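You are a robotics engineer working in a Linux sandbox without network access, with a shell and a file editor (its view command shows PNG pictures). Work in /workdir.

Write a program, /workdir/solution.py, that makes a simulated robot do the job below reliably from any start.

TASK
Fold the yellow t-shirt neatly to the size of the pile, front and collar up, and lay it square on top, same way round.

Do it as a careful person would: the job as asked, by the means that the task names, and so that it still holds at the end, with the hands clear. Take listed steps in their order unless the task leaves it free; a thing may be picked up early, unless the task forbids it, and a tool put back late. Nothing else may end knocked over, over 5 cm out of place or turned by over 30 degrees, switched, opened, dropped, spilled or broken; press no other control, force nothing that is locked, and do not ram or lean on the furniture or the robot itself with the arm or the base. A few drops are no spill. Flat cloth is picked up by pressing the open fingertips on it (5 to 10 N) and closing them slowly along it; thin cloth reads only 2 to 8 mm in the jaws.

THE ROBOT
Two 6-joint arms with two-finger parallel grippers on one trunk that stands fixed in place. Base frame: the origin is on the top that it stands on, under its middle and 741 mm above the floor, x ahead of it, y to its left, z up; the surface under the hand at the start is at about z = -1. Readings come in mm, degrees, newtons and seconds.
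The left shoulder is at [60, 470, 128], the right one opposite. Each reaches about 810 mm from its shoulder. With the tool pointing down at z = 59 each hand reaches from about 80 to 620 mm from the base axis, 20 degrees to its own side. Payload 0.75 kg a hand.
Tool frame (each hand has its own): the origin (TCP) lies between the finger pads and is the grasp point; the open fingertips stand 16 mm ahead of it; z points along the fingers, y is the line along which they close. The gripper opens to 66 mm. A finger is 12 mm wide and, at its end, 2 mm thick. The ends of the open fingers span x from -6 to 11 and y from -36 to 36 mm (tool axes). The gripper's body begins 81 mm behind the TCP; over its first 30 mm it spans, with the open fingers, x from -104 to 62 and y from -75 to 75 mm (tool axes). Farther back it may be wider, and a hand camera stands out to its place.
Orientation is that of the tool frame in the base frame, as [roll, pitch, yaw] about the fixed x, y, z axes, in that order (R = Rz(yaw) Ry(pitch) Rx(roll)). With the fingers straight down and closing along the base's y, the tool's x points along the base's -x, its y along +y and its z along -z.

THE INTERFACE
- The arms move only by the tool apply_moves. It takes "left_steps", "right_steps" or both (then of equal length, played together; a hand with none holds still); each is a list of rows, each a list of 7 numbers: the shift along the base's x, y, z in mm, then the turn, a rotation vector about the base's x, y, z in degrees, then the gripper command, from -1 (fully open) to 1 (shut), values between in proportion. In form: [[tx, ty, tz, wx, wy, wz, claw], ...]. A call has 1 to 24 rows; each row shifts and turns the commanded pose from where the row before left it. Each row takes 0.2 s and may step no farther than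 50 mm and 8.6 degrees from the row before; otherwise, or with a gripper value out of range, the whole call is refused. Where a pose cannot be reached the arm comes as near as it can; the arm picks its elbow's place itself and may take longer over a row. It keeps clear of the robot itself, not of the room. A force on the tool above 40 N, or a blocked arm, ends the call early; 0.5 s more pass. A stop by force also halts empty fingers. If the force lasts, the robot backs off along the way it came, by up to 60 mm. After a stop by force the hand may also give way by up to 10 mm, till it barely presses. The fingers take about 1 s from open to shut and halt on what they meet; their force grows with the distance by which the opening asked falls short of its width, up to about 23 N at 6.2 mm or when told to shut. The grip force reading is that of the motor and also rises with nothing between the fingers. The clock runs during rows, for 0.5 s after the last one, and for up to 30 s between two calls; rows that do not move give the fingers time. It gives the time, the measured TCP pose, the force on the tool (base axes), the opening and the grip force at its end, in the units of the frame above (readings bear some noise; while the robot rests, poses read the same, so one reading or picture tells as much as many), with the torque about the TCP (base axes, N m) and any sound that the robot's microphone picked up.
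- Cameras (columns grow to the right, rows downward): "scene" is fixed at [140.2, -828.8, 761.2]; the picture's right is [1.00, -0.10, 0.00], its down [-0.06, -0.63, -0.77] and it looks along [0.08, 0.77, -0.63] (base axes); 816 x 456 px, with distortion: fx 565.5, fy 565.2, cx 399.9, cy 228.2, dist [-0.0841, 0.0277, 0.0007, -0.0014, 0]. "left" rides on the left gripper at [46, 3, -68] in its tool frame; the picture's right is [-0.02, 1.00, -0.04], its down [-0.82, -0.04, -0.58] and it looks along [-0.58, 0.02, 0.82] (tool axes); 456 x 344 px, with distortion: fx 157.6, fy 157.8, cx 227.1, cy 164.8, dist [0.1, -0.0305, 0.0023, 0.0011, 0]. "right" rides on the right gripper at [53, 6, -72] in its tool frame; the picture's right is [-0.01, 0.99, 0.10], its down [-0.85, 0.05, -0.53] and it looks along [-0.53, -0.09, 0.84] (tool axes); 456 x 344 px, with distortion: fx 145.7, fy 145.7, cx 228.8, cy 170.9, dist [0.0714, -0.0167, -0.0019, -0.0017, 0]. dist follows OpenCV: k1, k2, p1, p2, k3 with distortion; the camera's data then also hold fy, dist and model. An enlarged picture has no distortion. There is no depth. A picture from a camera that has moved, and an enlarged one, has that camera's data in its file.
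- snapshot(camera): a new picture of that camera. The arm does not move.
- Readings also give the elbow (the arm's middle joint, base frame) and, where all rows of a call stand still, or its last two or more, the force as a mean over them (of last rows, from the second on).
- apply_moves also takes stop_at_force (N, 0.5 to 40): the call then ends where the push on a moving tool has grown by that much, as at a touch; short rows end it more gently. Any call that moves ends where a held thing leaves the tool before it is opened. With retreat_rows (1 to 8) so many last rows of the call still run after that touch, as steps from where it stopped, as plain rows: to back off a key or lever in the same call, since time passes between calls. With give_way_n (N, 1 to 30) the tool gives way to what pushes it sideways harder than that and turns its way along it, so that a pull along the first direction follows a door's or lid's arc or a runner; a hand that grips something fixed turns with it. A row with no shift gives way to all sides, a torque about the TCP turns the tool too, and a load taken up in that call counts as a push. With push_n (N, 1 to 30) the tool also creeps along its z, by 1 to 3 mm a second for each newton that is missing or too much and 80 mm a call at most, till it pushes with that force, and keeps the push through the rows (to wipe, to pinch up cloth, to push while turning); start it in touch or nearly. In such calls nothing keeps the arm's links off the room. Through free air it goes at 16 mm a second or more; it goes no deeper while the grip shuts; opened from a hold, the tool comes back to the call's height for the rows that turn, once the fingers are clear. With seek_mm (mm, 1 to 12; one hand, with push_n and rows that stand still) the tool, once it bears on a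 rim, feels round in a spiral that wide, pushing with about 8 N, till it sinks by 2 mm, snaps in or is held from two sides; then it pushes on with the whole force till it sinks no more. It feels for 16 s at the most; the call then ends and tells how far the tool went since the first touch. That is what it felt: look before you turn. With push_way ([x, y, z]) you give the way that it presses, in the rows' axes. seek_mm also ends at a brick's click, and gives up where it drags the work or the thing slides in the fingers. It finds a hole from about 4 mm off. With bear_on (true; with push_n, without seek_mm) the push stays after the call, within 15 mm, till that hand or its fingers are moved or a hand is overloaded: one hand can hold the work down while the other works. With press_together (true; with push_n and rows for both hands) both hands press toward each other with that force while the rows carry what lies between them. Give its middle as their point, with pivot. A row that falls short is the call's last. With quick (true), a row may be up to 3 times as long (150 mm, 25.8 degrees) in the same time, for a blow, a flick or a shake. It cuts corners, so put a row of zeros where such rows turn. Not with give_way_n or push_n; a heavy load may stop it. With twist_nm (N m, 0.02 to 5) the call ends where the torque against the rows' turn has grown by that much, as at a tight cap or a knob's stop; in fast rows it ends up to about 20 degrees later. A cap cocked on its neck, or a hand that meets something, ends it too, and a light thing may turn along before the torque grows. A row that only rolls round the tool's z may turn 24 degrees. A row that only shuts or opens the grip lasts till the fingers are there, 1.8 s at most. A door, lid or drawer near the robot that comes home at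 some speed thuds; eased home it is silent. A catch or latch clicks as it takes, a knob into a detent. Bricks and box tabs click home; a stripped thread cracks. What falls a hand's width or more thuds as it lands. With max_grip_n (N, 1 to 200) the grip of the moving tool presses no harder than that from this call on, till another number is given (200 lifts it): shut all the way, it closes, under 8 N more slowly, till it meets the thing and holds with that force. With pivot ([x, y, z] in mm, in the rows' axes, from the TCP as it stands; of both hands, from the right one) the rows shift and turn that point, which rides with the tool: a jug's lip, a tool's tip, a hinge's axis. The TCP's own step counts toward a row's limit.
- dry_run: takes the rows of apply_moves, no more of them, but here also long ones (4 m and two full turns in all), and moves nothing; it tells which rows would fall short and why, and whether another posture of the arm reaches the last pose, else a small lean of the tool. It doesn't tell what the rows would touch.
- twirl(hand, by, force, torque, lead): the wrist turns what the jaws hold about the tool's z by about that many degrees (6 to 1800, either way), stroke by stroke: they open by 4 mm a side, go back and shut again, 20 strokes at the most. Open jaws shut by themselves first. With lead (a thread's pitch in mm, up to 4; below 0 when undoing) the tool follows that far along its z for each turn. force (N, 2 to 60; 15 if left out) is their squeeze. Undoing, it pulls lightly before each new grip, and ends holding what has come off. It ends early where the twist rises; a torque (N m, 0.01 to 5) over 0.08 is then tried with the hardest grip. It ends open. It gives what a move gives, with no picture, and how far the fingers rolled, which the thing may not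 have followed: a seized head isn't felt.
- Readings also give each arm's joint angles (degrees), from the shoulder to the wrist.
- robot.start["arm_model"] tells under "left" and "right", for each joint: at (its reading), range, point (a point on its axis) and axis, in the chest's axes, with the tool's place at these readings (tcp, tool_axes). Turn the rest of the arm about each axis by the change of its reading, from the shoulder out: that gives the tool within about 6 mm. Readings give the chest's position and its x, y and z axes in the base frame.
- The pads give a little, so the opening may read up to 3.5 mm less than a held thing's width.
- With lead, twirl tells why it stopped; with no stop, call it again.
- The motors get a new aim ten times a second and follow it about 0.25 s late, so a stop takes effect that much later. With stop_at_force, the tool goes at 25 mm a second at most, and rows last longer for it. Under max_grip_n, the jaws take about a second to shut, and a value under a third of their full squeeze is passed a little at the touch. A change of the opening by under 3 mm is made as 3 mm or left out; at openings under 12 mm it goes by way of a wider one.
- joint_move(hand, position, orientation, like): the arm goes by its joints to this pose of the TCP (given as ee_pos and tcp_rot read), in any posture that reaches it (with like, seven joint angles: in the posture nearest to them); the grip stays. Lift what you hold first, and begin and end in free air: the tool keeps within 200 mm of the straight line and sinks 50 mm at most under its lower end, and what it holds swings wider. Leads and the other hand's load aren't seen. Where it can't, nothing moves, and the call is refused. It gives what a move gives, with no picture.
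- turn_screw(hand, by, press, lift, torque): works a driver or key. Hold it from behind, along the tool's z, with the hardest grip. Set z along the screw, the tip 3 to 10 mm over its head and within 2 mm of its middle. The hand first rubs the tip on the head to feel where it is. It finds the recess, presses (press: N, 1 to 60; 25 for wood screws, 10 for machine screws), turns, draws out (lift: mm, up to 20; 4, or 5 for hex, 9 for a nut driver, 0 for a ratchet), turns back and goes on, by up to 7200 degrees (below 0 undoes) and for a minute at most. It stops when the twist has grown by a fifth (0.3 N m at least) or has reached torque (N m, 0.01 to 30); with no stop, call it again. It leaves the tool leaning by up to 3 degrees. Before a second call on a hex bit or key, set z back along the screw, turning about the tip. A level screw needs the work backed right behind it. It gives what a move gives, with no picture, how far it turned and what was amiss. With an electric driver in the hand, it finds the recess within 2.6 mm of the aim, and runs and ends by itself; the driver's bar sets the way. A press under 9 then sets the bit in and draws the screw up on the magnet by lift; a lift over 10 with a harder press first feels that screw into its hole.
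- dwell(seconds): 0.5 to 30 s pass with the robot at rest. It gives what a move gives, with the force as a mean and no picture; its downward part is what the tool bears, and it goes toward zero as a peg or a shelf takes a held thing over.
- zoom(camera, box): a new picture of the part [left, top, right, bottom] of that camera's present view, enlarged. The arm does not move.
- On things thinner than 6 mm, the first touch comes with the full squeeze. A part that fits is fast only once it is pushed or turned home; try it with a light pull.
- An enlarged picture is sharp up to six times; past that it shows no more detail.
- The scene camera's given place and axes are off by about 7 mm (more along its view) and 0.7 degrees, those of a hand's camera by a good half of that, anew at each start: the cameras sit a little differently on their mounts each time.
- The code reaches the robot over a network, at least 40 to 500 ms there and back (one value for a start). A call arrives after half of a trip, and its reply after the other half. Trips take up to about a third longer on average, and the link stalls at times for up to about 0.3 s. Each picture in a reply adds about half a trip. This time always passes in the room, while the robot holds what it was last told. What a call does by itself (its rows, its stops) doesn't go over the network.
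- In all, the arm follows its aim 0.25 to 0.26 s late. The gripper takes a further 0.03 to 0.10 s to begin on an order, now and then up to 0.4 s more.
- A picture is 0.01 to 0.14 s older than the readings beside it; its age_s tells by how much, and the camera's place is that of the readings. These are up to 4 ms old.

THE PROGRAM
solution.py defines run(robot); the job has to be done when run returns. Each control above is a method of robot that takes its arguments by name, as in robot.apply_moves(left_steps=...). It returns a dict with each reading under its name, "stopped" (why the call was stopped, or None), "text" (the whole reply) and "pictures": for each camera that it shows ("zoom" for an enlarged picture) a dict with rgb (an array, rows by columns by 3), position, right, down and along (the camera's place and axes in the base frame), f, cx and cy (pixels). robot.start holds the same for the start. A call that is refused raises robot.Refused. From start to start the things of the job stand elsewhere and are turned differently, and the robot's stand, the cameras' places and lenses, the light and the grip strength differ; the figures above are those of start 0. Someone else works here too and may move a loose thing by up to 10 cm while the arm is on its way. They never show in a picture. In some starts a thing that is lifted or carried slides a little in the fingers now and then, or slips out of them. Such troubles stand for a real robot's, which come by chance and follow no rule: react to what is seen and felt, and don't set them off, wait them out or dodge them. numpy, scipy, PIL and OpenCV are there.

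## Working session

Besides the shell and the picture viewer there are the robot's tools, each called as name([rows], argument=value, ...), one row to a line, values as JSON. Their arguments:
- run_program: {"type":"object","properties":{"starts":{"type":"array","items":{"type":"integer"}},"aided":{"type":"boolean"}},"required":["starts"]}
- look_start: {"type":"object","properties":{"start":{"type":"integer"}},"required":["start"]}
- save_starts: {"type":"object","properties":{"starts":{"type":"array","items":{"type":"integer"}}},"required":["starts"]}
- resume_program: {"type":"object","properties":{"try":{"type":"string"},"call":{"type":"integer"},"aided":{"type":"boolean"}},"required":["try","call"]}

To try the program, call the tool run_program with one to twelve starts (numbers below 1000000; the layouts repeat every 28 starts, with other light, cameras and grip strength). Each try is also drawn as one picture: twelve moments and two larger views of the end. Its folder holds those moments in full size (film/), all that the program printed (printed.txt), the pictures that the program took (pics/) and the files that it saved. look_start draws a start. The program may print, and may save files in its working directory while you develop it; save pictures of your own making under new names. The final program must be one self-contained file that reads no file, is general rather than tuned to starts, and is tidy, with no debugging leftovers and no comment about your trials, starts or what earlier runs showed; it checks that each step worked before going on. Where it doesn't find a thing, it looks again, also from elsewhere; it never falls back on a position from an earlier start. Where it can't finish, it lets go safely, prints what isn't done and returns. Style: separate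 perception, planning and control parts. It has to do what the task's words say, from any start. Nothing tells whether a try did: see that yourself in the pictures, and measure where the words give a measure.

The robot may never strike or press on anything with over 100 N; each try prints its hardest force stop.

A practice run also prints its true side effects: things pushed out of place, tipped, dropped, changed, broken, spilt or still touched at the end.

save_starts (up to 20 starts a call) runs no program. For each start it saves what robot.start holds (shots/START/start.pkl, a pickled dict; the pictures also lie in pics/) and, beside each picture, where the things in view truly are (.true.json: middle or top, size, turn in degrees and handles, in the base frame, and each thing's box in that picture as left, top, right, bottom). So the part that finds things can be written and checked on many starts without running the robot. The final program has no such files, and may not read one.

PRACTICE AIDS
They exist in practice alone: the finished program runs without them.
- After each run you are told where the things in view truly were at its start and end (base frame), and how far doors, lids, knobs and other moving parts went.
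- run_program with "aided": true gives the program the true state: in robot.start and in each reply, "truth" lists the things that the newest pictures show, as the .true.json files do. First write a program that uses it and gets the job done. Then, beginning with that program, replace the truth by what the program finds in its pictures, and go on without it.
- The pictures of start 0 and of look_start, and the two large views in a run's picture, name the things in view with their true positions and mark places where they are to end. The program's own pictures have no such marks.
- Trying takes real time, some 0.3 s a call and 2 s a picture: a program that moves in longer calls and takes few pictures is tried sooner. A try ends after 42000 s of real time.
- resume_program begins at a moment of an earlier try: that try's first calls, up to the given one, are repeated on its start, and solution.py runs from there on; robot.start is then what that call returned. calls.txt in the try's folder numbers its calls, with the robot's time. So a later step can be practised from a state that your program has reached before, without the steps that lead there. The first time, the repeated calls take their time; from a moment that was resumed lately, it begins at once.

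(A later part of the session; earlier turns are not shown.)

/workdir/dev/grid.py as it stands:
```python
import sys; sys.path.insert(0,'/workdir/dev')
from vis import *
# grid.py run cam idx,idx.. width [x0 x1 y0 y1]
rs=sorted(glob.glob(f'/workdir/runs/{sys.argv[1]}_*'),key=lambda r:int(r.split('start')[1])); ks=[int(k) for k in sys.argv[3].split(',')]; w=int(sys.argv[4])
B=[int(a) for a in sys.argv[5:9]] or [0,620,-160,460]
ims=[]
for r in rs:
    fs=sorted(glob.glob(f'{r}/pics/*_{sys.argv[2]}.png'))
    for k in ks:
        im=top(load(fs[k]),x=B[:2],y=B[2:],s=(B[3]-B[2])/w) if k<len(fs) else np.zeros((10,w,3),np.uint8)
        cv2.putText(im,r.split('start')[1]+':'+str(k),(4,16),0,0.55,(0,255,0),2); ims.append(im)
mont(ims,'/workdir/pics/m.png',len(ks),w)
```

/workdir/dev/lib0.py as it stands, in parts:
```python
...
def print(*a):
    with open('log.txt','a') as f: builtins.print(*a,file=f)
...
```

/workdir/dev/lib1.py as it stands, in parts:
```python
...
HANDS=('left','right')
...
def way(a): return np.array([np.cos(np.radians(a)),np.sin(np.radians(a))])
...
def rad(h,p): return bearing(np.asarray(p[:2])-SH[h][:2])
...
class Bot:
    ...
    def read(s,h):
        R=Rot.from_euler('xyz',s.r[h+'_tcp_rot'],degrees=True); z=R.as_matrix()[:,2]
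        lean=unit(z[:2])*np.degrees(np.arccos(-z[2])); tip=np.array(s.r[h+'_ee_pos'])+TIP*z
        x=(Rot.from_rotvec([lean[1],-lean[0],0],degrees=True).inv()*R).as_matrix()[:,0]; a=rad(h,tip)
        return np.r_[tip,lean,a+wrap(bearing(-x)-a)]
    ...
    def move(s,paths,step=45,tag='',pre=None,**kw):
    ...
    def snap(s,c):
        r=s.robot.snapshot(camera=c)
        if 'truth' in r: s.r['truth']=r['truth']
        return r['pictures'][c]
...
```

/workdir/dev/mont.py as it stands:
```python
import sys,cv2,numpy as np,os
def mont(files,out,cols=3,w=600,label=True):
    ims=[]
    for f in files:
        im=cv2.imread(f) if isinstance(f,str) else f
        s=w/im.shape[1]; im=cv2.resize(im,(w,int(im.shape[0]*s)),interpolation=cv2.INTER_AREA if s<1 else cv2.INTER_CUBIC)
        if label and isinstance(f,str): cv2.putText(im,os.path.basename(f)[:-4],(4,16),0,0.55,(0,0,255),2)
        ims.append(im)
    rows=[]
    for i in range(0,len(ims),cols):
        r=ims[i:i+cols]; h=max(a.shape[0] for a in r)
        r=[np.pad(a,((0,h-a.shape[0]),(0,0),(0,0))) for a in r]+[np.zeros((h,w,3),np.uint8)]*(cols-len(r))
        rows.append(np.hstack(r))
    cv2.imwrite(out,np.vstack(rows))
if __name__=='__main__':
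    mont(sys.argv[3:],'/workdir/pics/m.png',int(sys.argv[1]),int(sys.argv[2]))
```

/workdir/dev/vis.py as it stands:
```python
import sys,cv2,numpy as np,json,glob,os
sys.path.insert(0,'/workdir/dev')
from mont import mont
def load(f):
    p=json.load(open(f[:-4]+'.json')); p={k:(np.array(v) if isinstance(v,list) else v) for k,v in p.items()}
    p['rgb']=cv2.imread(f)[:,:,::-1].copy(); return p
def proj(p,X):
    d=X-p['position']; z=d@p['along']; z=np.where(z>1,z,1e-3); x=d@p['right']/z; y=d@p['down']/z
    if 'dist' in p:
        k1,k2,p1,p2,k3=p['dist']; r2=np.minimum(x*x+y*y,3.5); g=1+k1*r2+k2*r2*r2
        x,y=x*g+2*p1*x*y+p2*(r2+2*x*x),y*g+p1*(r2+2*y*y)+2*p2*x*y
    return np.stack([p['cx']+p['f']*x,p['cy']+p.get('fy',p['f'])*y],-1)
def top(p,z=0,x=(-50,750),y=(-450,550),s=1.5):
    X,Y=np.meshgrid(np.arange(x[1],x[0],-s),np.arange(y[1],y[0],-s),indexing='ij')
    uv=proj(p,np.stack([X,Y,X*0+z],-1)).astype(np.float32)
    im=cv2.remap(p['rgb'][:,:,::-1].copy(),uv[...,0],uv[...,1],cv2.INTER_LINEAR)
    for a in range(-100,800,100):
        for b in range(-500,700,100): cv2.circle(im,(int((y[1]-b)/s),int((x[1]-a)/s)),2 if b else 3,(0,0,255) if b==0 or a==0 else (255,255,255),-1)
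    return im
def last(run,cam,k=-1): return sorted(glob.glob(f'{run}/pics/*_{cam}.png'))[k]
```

View /workdir/start0/pics/000_scene.png

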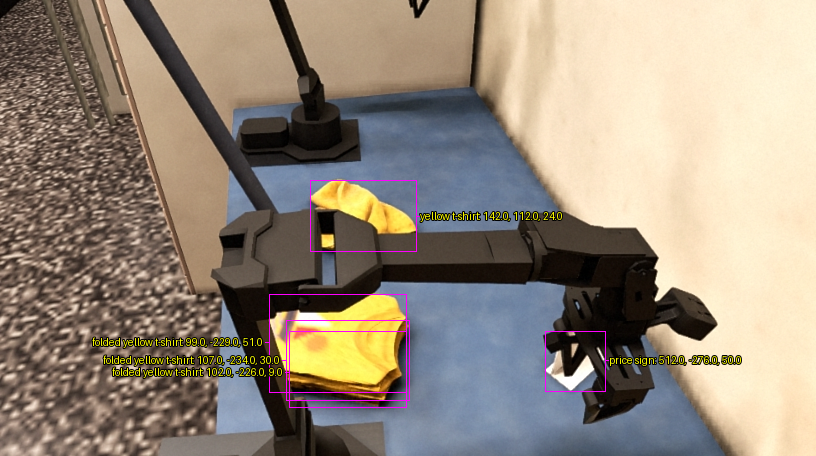

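```bash
cd /workdir && ls runs && cat runs/009_start1/calls.txt | tail -30 && ls runs/011_start1 runs/011_start1/pics runs/011_start1/film
```

```text
002_start1
004_start1
005_start1
006_start1
006_start16
006_start18
006_start20
007_start1
008_start20
009_start1
010_start1
011_start0
011_start1
011_start12
011_start2
011_start22
011_start5
011_start7
011_start8
18 21.3 s snapshot
19 21.5 s snapshot
20 21.6 s snapshot
21 24.7 s apply_moves
22 31.3 s apply_moves
23 31.4 s snapshot
24 31.6 s snapshot
25 35.0 s apply_moves
26 35.2 s snapshot
27 39.9 s apply_moves
28 40.0 s snapshot
29 41.8 s apply_moves
30 44.0 s apply_moves
31 44.1 s snapshot
32 44.3 s snapshot
33 44.5 s snapshot
34 44.6 s snapshot
35 48.1 s apply_moves
36 50.9 s apply_moves
37 51.0 s snapshot
38 51.2 s snapshot
39 55.5 s apply_moves
40 55.6 s snapshot
41 60.7 s apply_moves
42 60.8 s snapshot
43 62.7 s apply_moves
44 64.7 s apply_moves
45 64.8 s snapshot
46 65.0 s snapshot
47 65.1 s snapshot
runs/011_start1:
calls.txt
film
film.png
log.txt
pics
printed.txt
solution.py

runs/011_start1/film:
00_0s.png
01_16s.png
02_34s.png
03_43s.png
04_65s.png
05_77s.png
06_90s.png
07_104s.png
08_117s.png
09_136s.png
10_153s.png
11_164s.png

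runs/011_start1/pics:
000_left.json
000_left.png
000_right.json
000_right.png
000_scene.json
000_scene.png
002_scene.json
002_scene.png
003_left.json
003_left.png
004_right.json
004_right.png
015_scene.json
015_scene.png
016_left.json
016_left.png
017_right.json
017_right.png
026_scene.json
026_scene.png
031_scene.json
031_scene.png
032_left.json
032_left.png
033_right.json
033_right.png
040_scene.json
040_scene.png
045_scene.json
045_scene.png
046_left.json
046_left.png
047_right.json
047_right.png
055_scene.json
055_scene.png
056_left.json
056_left.png
057_right.json
057_right.png
067_scene.json
067_scene.png
068_left.json
068_left.png
069_right.json
069_right.png
079_scene.json
079_scene.png
080_left.json
080_left.png
081_right.json
081_right.png
089_scene.json
089_scene.png
090_left.json
090_left.png
091_right.json
091_right.png
101_scene.json
101_scene.png
102_left.json
102_left.png
103_right.json
103_right.png
109_left.json
109_left.png
110_right.json
110_right.png
112_scene.json
112_scene.png
114_scene.json
114_scene.png
117_scene.json
117_scene.png
120_scene.json
120_scene.png
121_left.json
121_left.png
122_right.json
122_right.png
124_right.json
124_right.png
```

```bash
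cd /workdir && python dev/grid.py 011 left 1,2,3,4 400 && python - <<'E'
import cv2
im=cv2.imread('/workdir/pics/m.png'); print(im.shape)
h=im.shape[0]//2
import numpy as np
cv2.imwrite('/workdir/pics/m.png',cv2.resize(np.hstack([im[:h],im[h:]]),None,fx=0.6,fy=0.6,interpolation=cv2.INTER_AREA))
E
```

```text
(3200, 1600, 3)
```

View /workdir/pics/m.png

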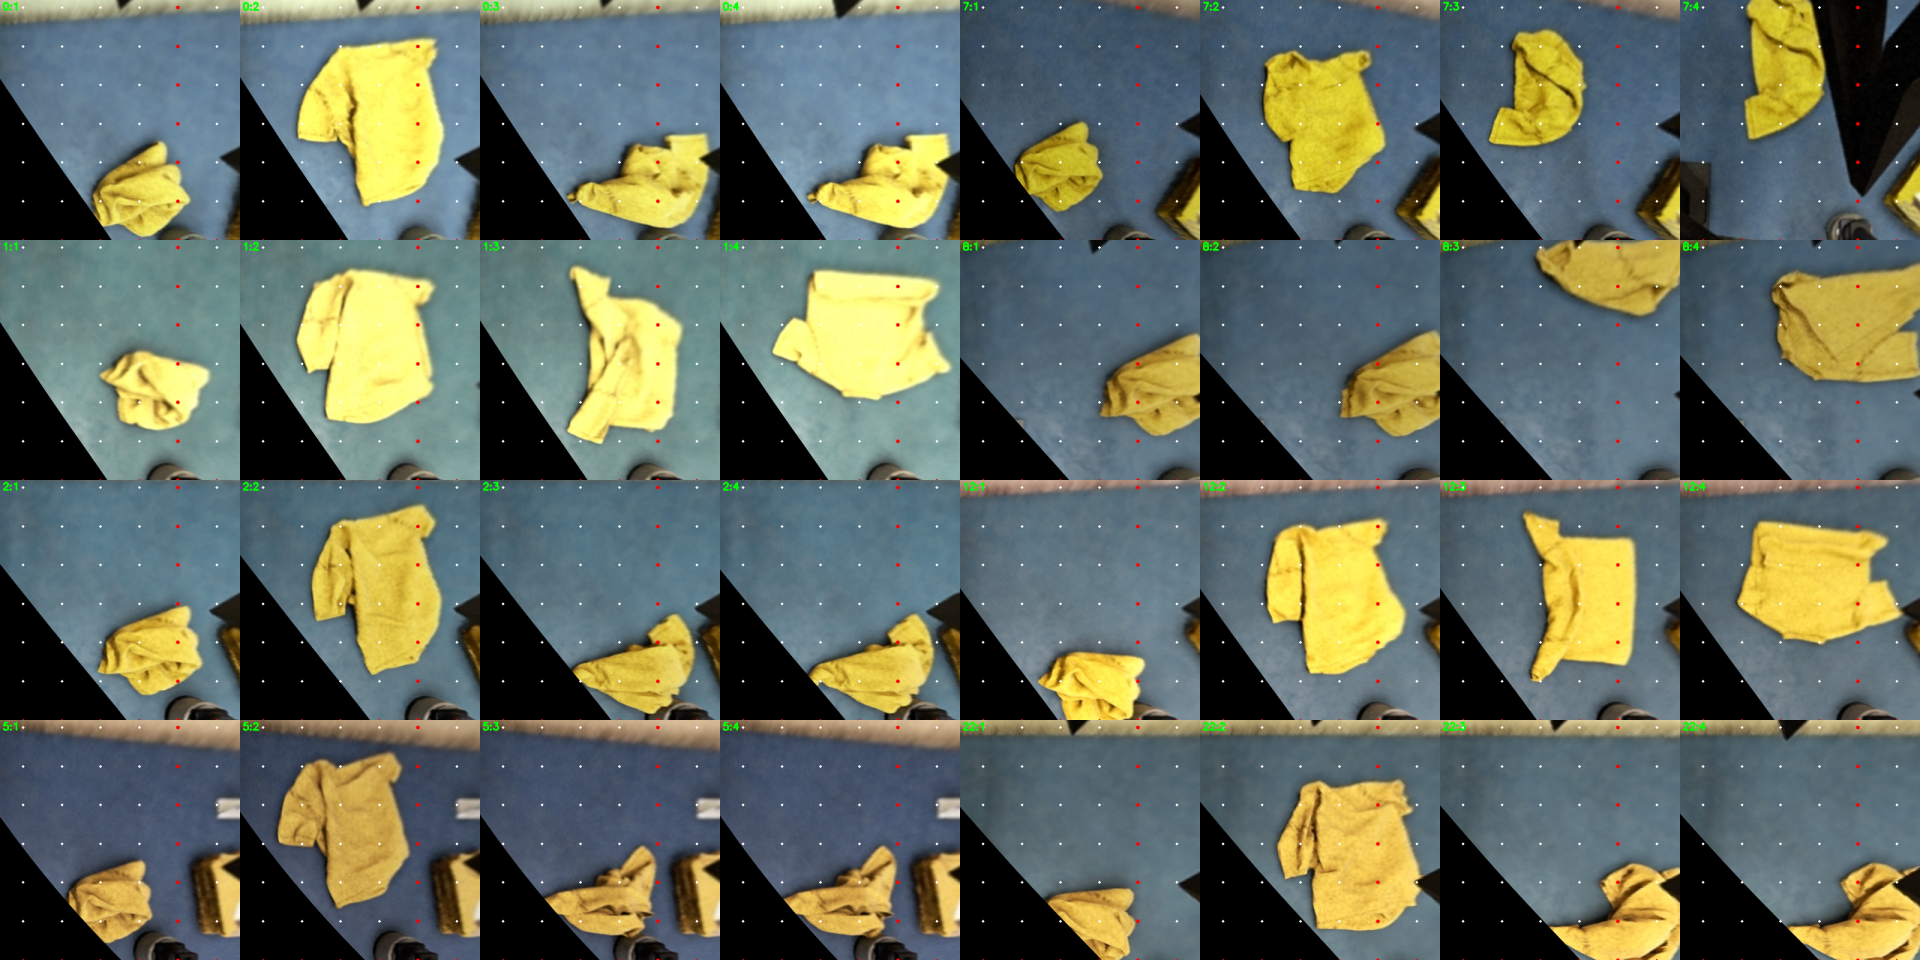

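View /workdir/runs/011_start1/film.png

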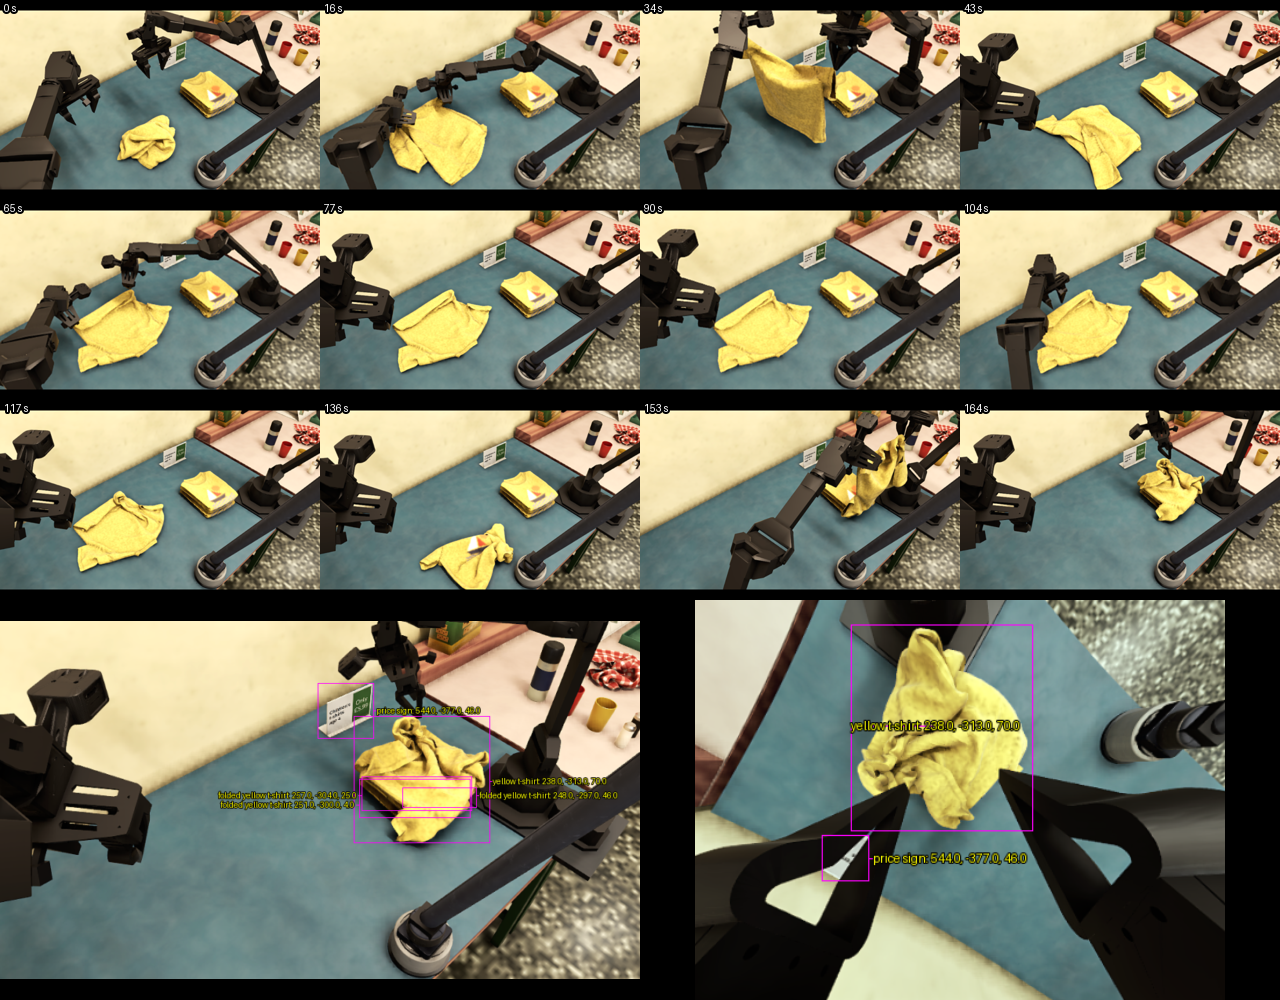

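```bash
cd /workdir && python - <<'E'
import json,pickle,glob,cv2
print(json.dumps(json.load(open('shots/1/pics/000_scene.true.json')))[:3000])
s=pickle.load(open('shots/1/start.pkl','rb'))
print(s['arm_model'])
for f in glob.glob('runs/*/pics/*zoom*.png')[:5]: print(f,cv2.imread(f).shape,open(f[:-4]+'.json').read()[:600])
E
```

```text
{"time_s": 0.0, "things": [{"name": "yellow t-shirt", "centre": [246.0, 58.0, 20.0], "corners": [[294.0, -68.0, 2.0], [325.0, 140.0, 2.0], [162.0, 139.0, 0.0], [154.0, 15.0, 26.0]], "top_z": 67.0, "own_corners": [[258.0, 44.0, -4.0], [254.0, 110.0, -4.0], [250.0, 152.0, 0.0], [272.0, -38.0, -5.0]], "lies_open": 0.24, "neck": [297.0, 161.0, -4.0], "box": [298, 266, 447, 404]}, {"name": "folded yellow t-shirt", "centre": [247.0, -297.0, 46.0], "size": [189.0, 229.0, 21.0], "yaw": -100.0, "tilt": 0, "foot_top_z": [36.0, 57.0], "box": [461, 154, 607, 256]}, {"name": "folded yellow t-shirt", "centre": [257.0, -304.0, 25.0], "size": [189.0, 229.0, 21.0], "yaw": -99.0, "tilt": 0, "foot_top_z": [13.0, 37.0], "box": [459, 191, 601, 261]}, {"name": "folded yellow t-shirt", "centre": [251.0, -300.0, 4.0], "size": [189.0, 229.0, 21.0], "yaw": -101.0, "tilt": 0, "foot_top_z": [-8.0, 17.0], "box": [458, 201, 599, 273]}, {"name": "price sign", "centre": [544.0, -377.0, 46.0], "size": [150.0, 52.0, 103.0], "yaw": -97.0, "tilt": 0, "foot_top_z": [-6.0, 97.0], "box": [405, 79, 476, 149]}]}
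{'left': {'at': [39.48, 2.89, 0.0, 87.65, -0.03, 90.73, 39.18], 'range': [[-175.0, 175.0], [-104.0, 70.0], [0.0, 0.0], [2.0, 178.0], [-175.0, 175.0], [-105.0, 126.0], [-175.0, 175.0]], 'point': [[60.0, 470.0, -48.0], [60.0, 470.0, 0.0], [60.0, 470.0, 0.0], [117.6, 422.6, 296.7], [271.9, 295.4, 294.8], [349.1, 231.8, 293.9], [347.3, 233.3, 189.1]], 'axis': [[0.0, 0.0, -1.0], [0.6358, 0.7718, 0.0], [0.0, 0.0, 0.0], [0.6358, 0.7718, 0.0], [-0.7718, 0.6358, 0.0093], [0.6358, 0.7718, 0.0004], [0.0168, -0.0144, 0.9998]], 'slides': [False, False, False, False, False, False, False], 'tcp': [345.8, 234.7, 94.2], 'tool_axes': [[-0.9999, 0.0043, 0.016], [0.0046, 0.9999, 0.0143], [-0.016, 0.0144, -0.9998]]}, 'right': {'at': [55.1, 33.36, 0.0, 42.38, 0.03, 105.69, 54.54], 'range': [[-175.0, 175.0], [-104.0, 70.0], [0.0, 0.0], [2.0, 178.0], [-175.0, 175.0], [-105.0, 126.0], [-175.0, 175.0]], 'point': [[60.0, -470.0, -48.0], [60.0, -470.0, 0.0], [60.0, -470.0, 0.0], [182.8, -293.9, 217.8], [293.8, -134.9, 267.1], [349.2, -55.4, 291.7], [347.7, -57.5, 187.0]], 'axis': [[0.0, 0.0, 1.0], [-0.8202, 0.5721, 0.0], [0.0, 0.0, 0.0], [-0.8202, 0.5721, 0.0], [0.5545, 0.7949, 0.2462], [-0.8202, 0.572, 0.0004], [-0.0147, -0.0203, -0.9997]], 'slides': [False, False, False, False, False, False, False], 'tcp': [346.3, -59.5, 92.0], 'tool_axes': [[-0.9999, -0.009, 0.0141], [-0.0092, 0.9998, -0.0202], [-0.0139, -0.0203, -0.9997]]}}
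runs/005_start1/pics/021_zoom.png (453, 816, 3) {"position": [-144.9, 376.1, 754.6], "right": [-0.7034, -0.7108, 0.0], "down": [-0.5234, 0.5179, -0.6766], "along": [0.4809, -0.4759, -0.7363], "f": 1456.3, "cx": 517.1, "cy": -7.4, "age_s": 0.105}
runs/005_start1/pics/016_zoom.png (453, 816, 3) {"position": [-144.9, 376.1, 754.6], "right": [-0.7034, -0.7108, 0.0], "down": [-0.5234, 0.5179, -0.6766], "along": [0.4809, -0.4759, -0.7363], "f": 1456.3, "cx": 517.1, "cy": -7.4, "age_s": 0.111}
runs/004_start1/pics/004_zoom.png (453, 816, 3) {"position": [-144.9, 376.1, 754.6], "right": [-0.7034, -0.7108, 0.0], "down": [-0.5234, 0.5179, -0.6766], "along": [0.4809, -0.4759, -0.7363], "f": 1456.3, "cx": 517.1, "cy": -7.4, "age_s": 0.091}
runs/004_start1/pics/008_zoom.png (347, 456, 3) {"position": [291.6, 110.7, 356.8], "right": [0.0414, 0.9983, 0.0391], "down": [0.9904, -0.0462, 0.1306], "along": [0.1322, 0.0333, -0.9907], "f": 161.2, "cx": 225.4, "cy": 175.9, "age_s": 0.113}
runs/004_start1/pics/005_zoom.png (347, 456, 3) {"position": [252.5, 57.6, 237.9], "right": [0.0405, 0.9984, 0.0396], "down": [0.9898, -0.0455, 0.1356], "along": [0.1372, 0.0337, -0.99], "f": 274.7, "cx": 225.1, "cy": 197.0, "age_s": 0.104}
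```

```bash
cd /workdir && cat > dev/e7.py <<'E'
def run(robot):
    b=Bot(robot); out=[]
    park={'left':np.r_[280,470,350,10,0,0],'right':np.r_[280,-470,350,10,0,0]}
    b.move({h:[park[h]] for h in HANDS},step=110,quick=True)
    out.append(('scene',None,b.snap('scene')))
    L=[(200,330,400,20,0),(260,260,400,20,0),(330,200,380,20,0),(330,200,380,20,40),(330,200,380,20,-40),(200,150,380,15,0),(300,80,350,25,0),(380,330,380,15,0),(380,330,380,15,-50),
       (300,250,250,0,0),(400,150,250,10,0),(250,100,250,0,30),(200,250,200,0,0),(400,300,150,0,0),(350,100,170,0,45),(260,260,400,20,0),(200,330,400,20,0)]
    for h,sg in (('left',1),('right',-1)):
        for x,y,z,t,dy in L:
            if h=='right': z=max(z,200)
            p=np.array([x,sg*y,z]); a=rad(h,p)
            b.move({h:[np.r_[p,t*way(a),a+sg*dy]]},step=110,quick=True)
            r={k:v for k,v in b.r.items() if k.startswith(h)}
            out.append((h,r,b.snap(h)))
        b.move({h:[park[h]]},step=110,quick=True)
    pickle.dump((robot.start['arm_model'],out),open('cal.pkl','wb'))
E
cat dev/lib1.py dev/e7.py > solution.py
```

```text
(no output)
```

run_program(starts=[1,8,12,5,22,0], aided=true)

```text
start 1: the program ran to its end; ended at 47 s after 72 calls; force stops 0; side effects: none; picture: runs/012_start1/film.png
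truly, at the start (base frame, mm): yellow t-shirt middle [246.0, 58.0, 20.0], its own corners (two of the hem, then the upper outer ends) [[258.0, 44.0, -4.0], [254.0, 110.0, -4.0], [250.0, 152.0, 0.0], [272.0, -38.0, -5.0]], the middle of its top edge [297.0, 161.0, -4.0], 24% lying open; folded yellow t-shirt middle [247.0, -297.0, 46.0], turned -100.0 degrees; folded yellow t-shirt middle [257.0, -304.0, 25.0], turned -99.0 degrees; folded yellow t-shirt middle [251.0, -300.0, 4.0], turned -101.0 degrees; price sign middle [544.0, -377.0, 46.0], turned -97.0 degrees
truly, at the end (base frame, mm): yellow t-shirt middle [246.0, 58.0, 20.0], its own corners (two of the hem, then the upper outer ends) [[258.0, 44.0, -4.0], [254.0, 110.0, -4.0], [250.0, 152.0, 0.0], [272.0, -38.0, -5.0]], the middle of its top edge [297.0, 161.0, -4.0], 24% lying open; folded yellow t-shirt middle [247.0, -297.0, 46.0], turned -100.0 degrees; folded yellow t-shirt middle [257.0, -304.0, 25.0], turned -99.0 degrees; folded yellow t-shirt middle [251.0, -300.0, 4.0], turned -101.0 degrees; price sign middle [544.0, -377.0, 46.0], turned -97.0 degrees

start 8: the program ran to its end; ended at 47 s after 72 calls; force stops 0; side effects: none; picture: runs/012_start8/film.png
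truly, at the start (base frame, mm): yellow t-shirt middle [247.0, 51.0, 22.0], its own corners (two of the hem, then the upper outer ends) [[266.0, 48.0, -2.0], [220.0, 97.0, -2.0], [191.0, 127.0, 2.0], [327.0, -7.0, -2.0]], the middle of its top edge [222.0, 163.0, -2.0], 24% lying open; folded yellow t-shirt middle [295.0, -275.0, 49.0], turned -65.0 degrees; folded yellow t-shirt middle [305.0, -273.0, 27.0], turned -64.0 degrees; folded yellow t-shirt middle [298.0, -269.0, 7.0], turned -67.0 degrees; price sign middle [581.0, -307.0, 48.0], turned -33.0 degrees
truly, at the end (base frame, mm): yellow t-shirt middle [247.0, 51.0, 22.0], its own corners (two of the hem, then the upper outer ends) [[266.0, 48.0, -2.0], [220.0, 97.0, -2.0], [191.0, 127.0, 2.0], [327.0, -7.0, -2.0]], the middle of its top edge [222.0, 163.0, -2.0], 24% lying open; folded yellow t-shirt middle [295.0, -275.0, 49.0], turned -65.0 degrees; folded yellow t-shirt middle [305.0, -273.0, 27.0], turned -64.0 degrees; folded yellow t-shirt middle [298.0, -269.0, 7.0], turned -67.0 degrees

start 12: the program ran to its end; ended at 45 s after 72 calls; force stops 0; side effects: none; picture: runs/012_start12/film.png
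truly, at the start (base frame, mm): yellow t-shirt middle [101.0, 117.0, 17.0], its own corners (two of the hem, then the upper outer ends) [[116.0, 105.0, -7.0], [101.0, 170.0, -7.0], [91.0, 211.0, -3.0], [142.0, 27.0, -8.0]], the middle of its top edge [135.0, 227.0, -7.0], 24% lying open; price sign middle [529.0, -288.0, 43.0], turned -52.0 degrees; folded yellow t-shirt middle [212.0, -247.0, 44.0], turned -53.0 degrees; folded yellow t-shirt middle [221.0, -246.0, 22.0], turned -52.0 degrees; folded yellow t-shirt middle [213.0, -246.0, 2.0], turned -55.0 degrees; picnic flask middle [310.0, -813.0, 78.0], turned -86.0 degrees; paper plates box middle [623.0, -780.0, 152.0], turned -78.0 degrees
truly, at the end (base frame, mm): yellow t-shirt middle [101.0, 117.0, 17.0], its own corners (two of the hem, then the upper outer ends) [[116.0, 105.0, -7.0], [101.0, 170.0, -7.0], [91.0, 211.0, -3.0], [142.0, 27.0, -8.0]], the middle of its top edge [135.0, 227.0, -7.0], 24% lying open; folded yellow t-shirt middle [212.0, -247.0, 44.0], turned -53.0 degrees; folded yellow t-shirt middle [221.0, -246.0, 22.0], turned -52.0 degrees; folded yellow t-shirt middle [213.0, -246.0, 2.0], turned -55.0 degrees

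start 5: the program ran to its end; ended at 68 s after 72 calls; force stops 0; side effects: none; picture: runs/012_start5/film.png
truly, at the start (base frame, mm): yellow t-shirt middle [143.0, 124.0, 20.0], its own corners (two of the hem, then the upper outer ends) [[161.0, 119.0, -5.0], [122.0, 173.0, -5.0], [97.0, 207.0, -1.0], [215.0, 56.0, -5.0]], the middle of its top edge [132.0, 238.0, -4.0], 24% lying open; price sign middle [402.0, -281.0, 46.0], turned -89.0 degrees; folded yellow t-shirt middle [158.0, -221.0, 46.0], turned -82.0 degrees; folded yellow t-shirt middle [170.0, -216.0, 25.0], turned -81.0 degrees; paper plates box middle [503.0, -834.0, 154.0], turned -83.0 degrees; folded yellow t-shirt middle [164.0, -212.0, 4.0], turned -84.0 degrees; picnic flask middle [188.0, -839.0, 80.0], turned -91.0 degrees
truly, at the end (base frame, mm): yellow t-shirt middle [143.0, 124.0, 20.0], its own corners (two of the hem, then the upper outer ends) [[161.0, 119.0, -5.0], [122.0, 173.0, -5.0], [97.0, 207.0, -1.0], [215.0, 56.0, -5.0]], the middle of its top edge [132.0, 238.0, -4.0], 24% lying open; price sign middle [402.0, -281.0, 46.0], turned -89.0 degrees; folded yellow t-shirt middle [158.0, -221.0, 46.0], turned -82.0 degrees; folded yellow t-shirt middle [170.0, -216.0, 25.0], turned -81.0 degrees

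start 22: the program ran to its end; ended at 57 s after 72 calls; force stops 0; side effects: none; picture: runs/012_start22/film.png
truly, at the start (base frame, mm): yellow t-shirt middle [149.0, 177.0, 22.0], its own corners (two of the hem, then the upper outer ends) [[166.0, 169.0, -2.0], [137.0, 229.0, -2.0], [118.0, 267.0, 2.0], [208.0, 98.0, -3.0]], the middle of its top edge [158.0, 292.0, -2.0], 24% lying open; price sign middle [514.0, -304.0, 48.0], turned -72.0 degrees; folded yellow t-shirt middle [156.0, -268.0, 48.0], turned -122.0 degrees; folded yellow t-shirt middle [162.0, -271.0, 27.0], turned -121.0 degrees; folded yellow t-shirt middle [159.0, -263.0, 7.0], turned -123.0 degrees; paper plates box middle [567.0, -807.0, 157.0], turned -83.0 degrees; picnic flask middle [252.0, -810.0, 83.0], turned -91.0 degrees; picnic beaker middle [157.0, -808.0, 38.0], turned -91.0 degrees
truly, at the end (base frame, mm): yellow t-shirt middle [149.0, 177.0, 22.0], its own corners (two of the hem, then the upper outer ends) [[166.0, 169.0, -2.0], [137.0, 229.0, -2.0], [118.0, 267.0, 2.0], [208.0, 98.0, -3.0]], the middle of its top edge [158.0, 292.0, -2.0], 24% lying open; folded yellow t-shirt middle [156.0, -268.0, 48.0], turned -122.0 degrees; folded yellow t-shirt middle [162.0, -271.0, 27.0], turned -121.0 degrees; folded yellow t-shirt middle [159.0, -263.0, 7.0], turned -123.0 degrees; price sign middle [514.0, -304.0, 48.0], turned -72.0 degrees

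start 0: the program ran to its end; ended at 51 s after 72 calls; force stops 0; side effects: none; picture: runs/012_start0/film.png
truly, at the start (base frame, mm): yellow t-shirt middle [142.0, 112.0, 24.0], its own corners (two of the hem, then the upper outer ends) [[161.0, 114.0, 0.0], [106.0, 152.0, 0.0], [71.0, 175.0, 4.0], [233.0, 74.0, 0.0]], the middle of its top edge [93.0, 217.0, 0.0], 24% lying open; price sign middle [512.0, -276.0, 50.0], turned -145.0 degrees; picnic flask middle [317.0, -833.0, 85.0], turned -84.0 degrees; paper plates box middle [629.0, -790.0, 159.0], turned -76.0 degrees; folded yellow t-shirt middle [99.0, -229.0, 51.0], turned -104.0 degrees; folded yellow t-shirt middle [107.0, -234.0, 30.0], turned -103.0 degrees; folded yellow t-shirt middle [102.0, -226.0, 9.0], turned -105.0 degrees; picnic beaker middle [223.0, -842.0, 40.0], turned -84.0 degrees
truly, at the end (base frame, mm): yellow t-shirt middle [142.0, 112.0, 24.0], its own corners (two of the hem, then the upper outer ends) [[161.0, 114.0, 0.0], [106.0, 152.0, 0.0], [71.0, 175.0, 4.0], [233.0, 74.0, 0.0]], the middle of its top edge [93.0, 217.0, 0.0], 24% lying open; folded yellow t-shirt middle [99.0, -229.0, 51.0], turned -104.0 degrees
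```

```bash
cd /workdir && python dev/mont.py 6 320 $(ls runs/012_start8/pics/*_left.png | tail -17) $(ls runs/012_start8/pics/*_scene.png | tail -1) $(ls runs/012_start8/pics/*_right.png | tail -17 | head -12)
```

```text
(no output)
```

View /workdir/pics/m.png

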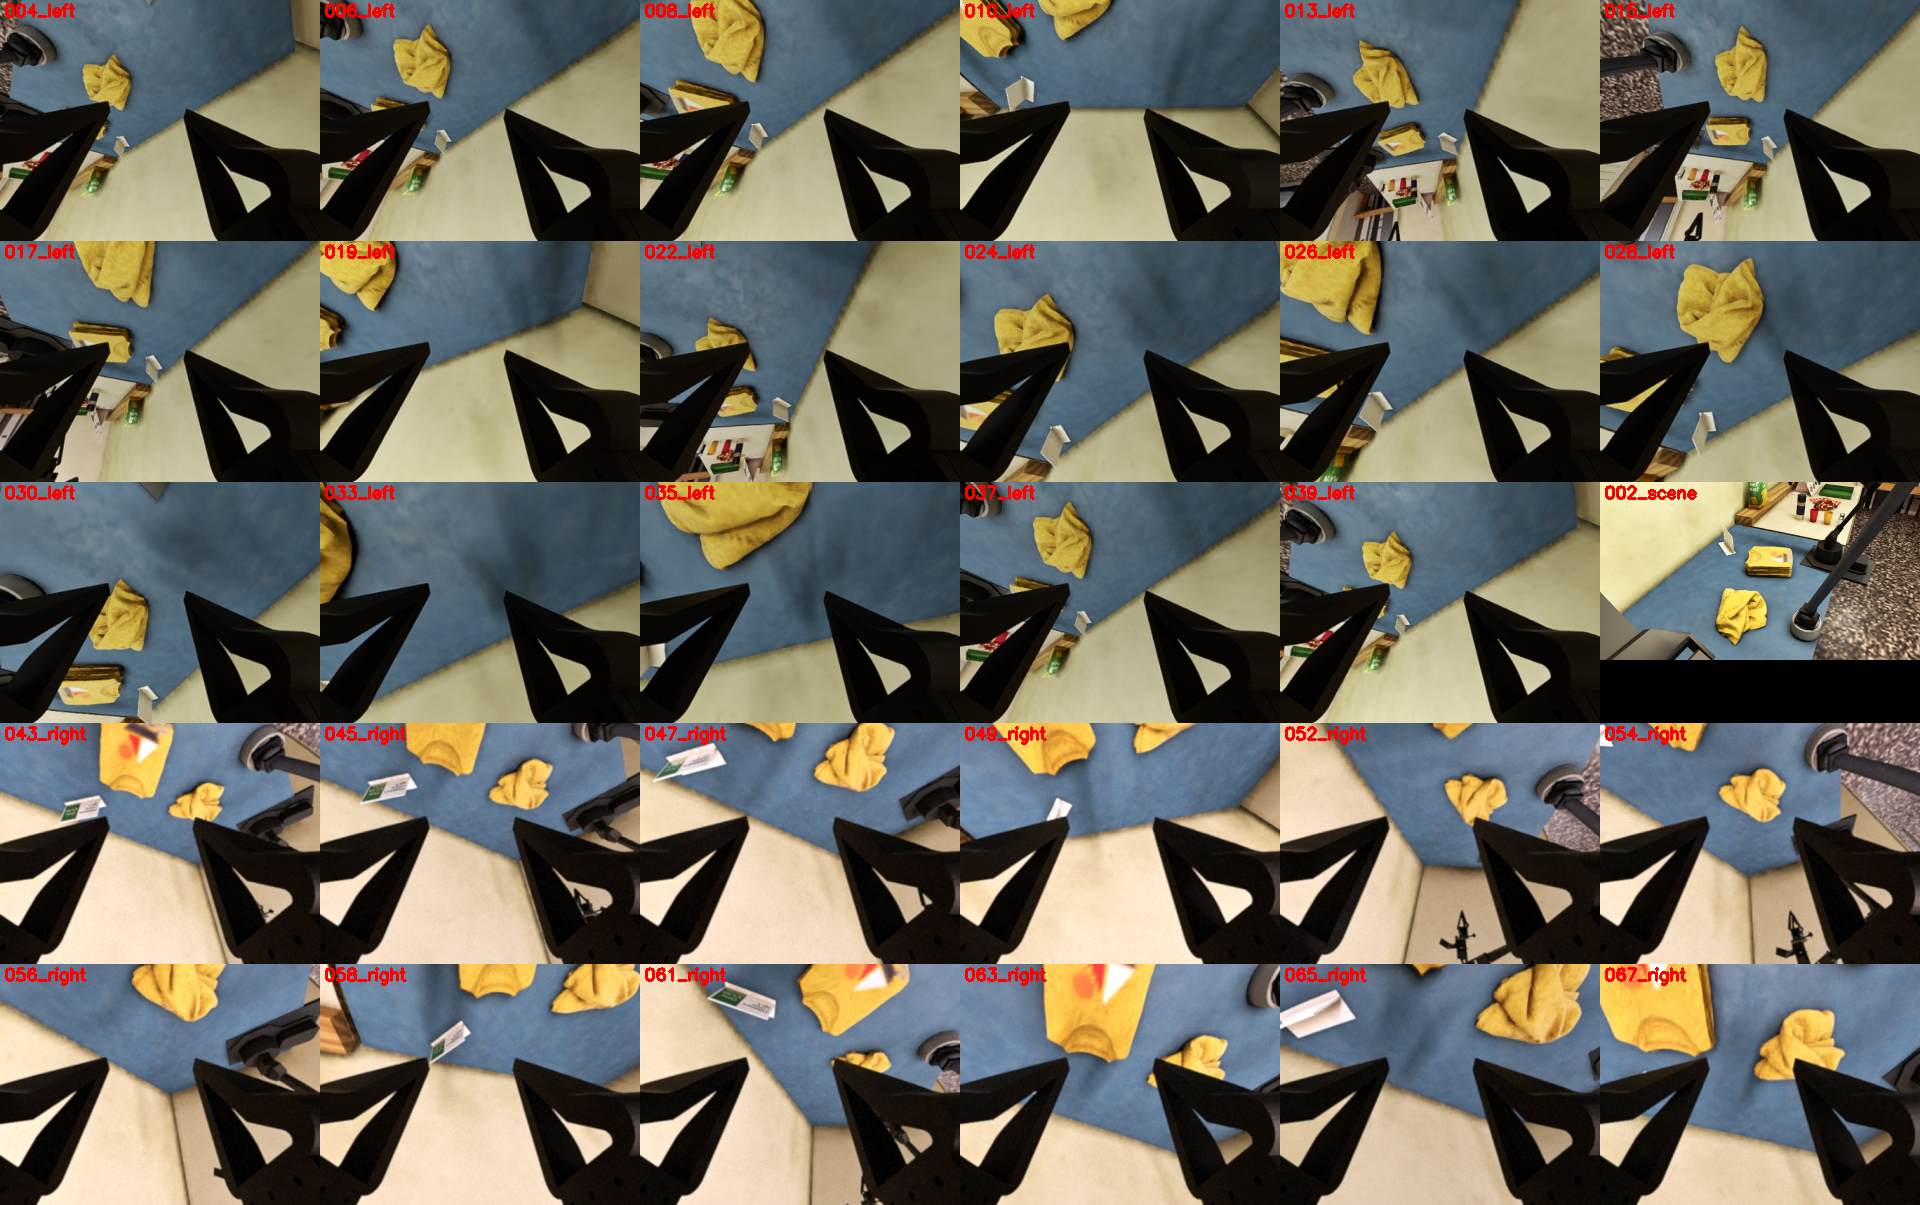

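```bash
cd /workdir && cat > dev/cal1.py <<'E'
import sys,pickle,cv2,numpy as np,itertools,time
from scipy.spatial.transform import Rotation as Rot
from scipy.optimize import least_squares
np.set_printoptions(precision=2,suppress=True,linewidth=200)
def rays(p,uv):
    K=np.array([[p['f'],0,p['cx']],[0,p.get('fy',p['f']),p['cy']],[0,0,1.]])
    n=cv2.undistortPointsIter(uv.reshape(-1,1,2).astype(np.float64),K,np.array(p.get('dist',[0]*5),float),None,None,(3,30,1e-6)).reshape(-1,2) if hasattr(cv2,'undistortPointsIter') else cv2.undistortPoints(uv.reshape(-1,1,2).astype(np.float64),K,np.array(p.get('dist',[0]*5),float),criteria=(3,30,1e-6)).reshape(-1,2)
    d=np.c_[n,np.ones(len(n))]; return d/np.linalg.norm(d,axis=1)[:,None]
def prep(st):
    am,out=pickle.load(open(f'/workdir/runs/012_start{st}/cal.pkl','rb'))
    sift=cv2.SIFT_create(1500,contrastThreshold=0.015); V=[]
    fm={h:cv2.dilate((np.max([p['rgb'].max(2) for k,r,p in out if k==h],0)<70).astype(np.uint8),np.ones((13,13)))==0 for h in('left','right')}
    for h,r,p in out:
        g=cv2.cvtColor(p['rgb'],cv2.COLOR_RGB2GRAY); k,d=sift.detectAndCompute(g,None if h=='scene' else fm[h].astype(np.uint8))
        uv=np.array([a.pt for a in k])-0.25; d=np.sqrt(d/d.sum(1)[:,None])
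        V.append(dict(h=h,r=r,p=p,d=d,ray=rays(p,uv),R=np.array([p['right'],p['down'],p['along']]).T,c=np.array(p['position'])))
    M=[]; bf=cv2.BFMatcher()
    for i,j in itertools.combinations(range(len(V)),2):
        m=[a for a,b in bf.knnMatch(V[i]['d'],V[j]['d'],k=2) if a.distance<0.75*b.distance]
        if len(m)<14: continue
        a=V[i]['ray'][[x.queryIdx for x in m]]; b=V[j]['ray'][[x.trainIdx for x in m]]
        E,inl=cv2.findEssentialMat(a[:,:2]/a[:,2:],b[:,:2]/b[:,2:],np.eye(3),cv2.RANSAC,0.999,0.008)
        if inl is None or inl.sum()<12: continue
        M+=[(i,x.queryIdx,j,x.trainIdx) for x,k in zip(m,inl.ravel()) if k]
    return am,V,np.array(M)
if __name__=='__main__':
    for st in (1,8,12,5,22,0):
        t=time.time(); am,V,M=prep(st); pickle.dump((am,V,M),open(f'/tmp/cal{st}.pkl','wb'))
        print(st,len(M),np.bincount(np.r_[M[:,0],M[:,2]],minlength=len(V)),sum(V[a]['h']!=V[b]['h'] for a,_,b,_ in M),time.time()-t)
E
python dev/cal1.py
```

```text
1 6209 [547 481 609 222  56 431 473 275  77 368 296  14 216 289   0  14 603 526 766 840 402 265 356 371 275 234 423 348 180 302 289 152 136 826 756] 547 4.638547897338867
8 5694 [327 604 712 570 123 553 642 423 107 386 249 216 380 313  13  72 639 590 526 633 284  54 249 297 155 257 208 130  51 143 173 122  85 579 523] 339 3.045907497406006
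12 4671 [383 377 363 123  67 182 232 252  29 201 152  12 106 160   0   0 415 373 678 829 408 117 317 298 206 195 371 307  13 273 134 193  92 794 690] 421 5.273904085159302
5 3240 [108 413 326 166  12 163 219 235  12 119 115  17 100 169   0   0 338 390 456 466 220  12 233 240 133  16 178 245  13 241  74  16  86 481 468] 146 3.4167726039886475
22 3479 [310 186 184  40  21 137 127 126   0 129  98  13  14  75  15  12 220 204 647 662 323 111 147 345 223 178 250 245 146 240 153  93  12 654 618] 310 5.76802659034729
0 4632 [ 26 606 508 239 161 417 370 344   0 349 338  45 275 239  14   0 529 551 471 522 289 151 236 279 185  86 140 254  92 293  45 110  32 553 515] 73 3.379359006881714
```

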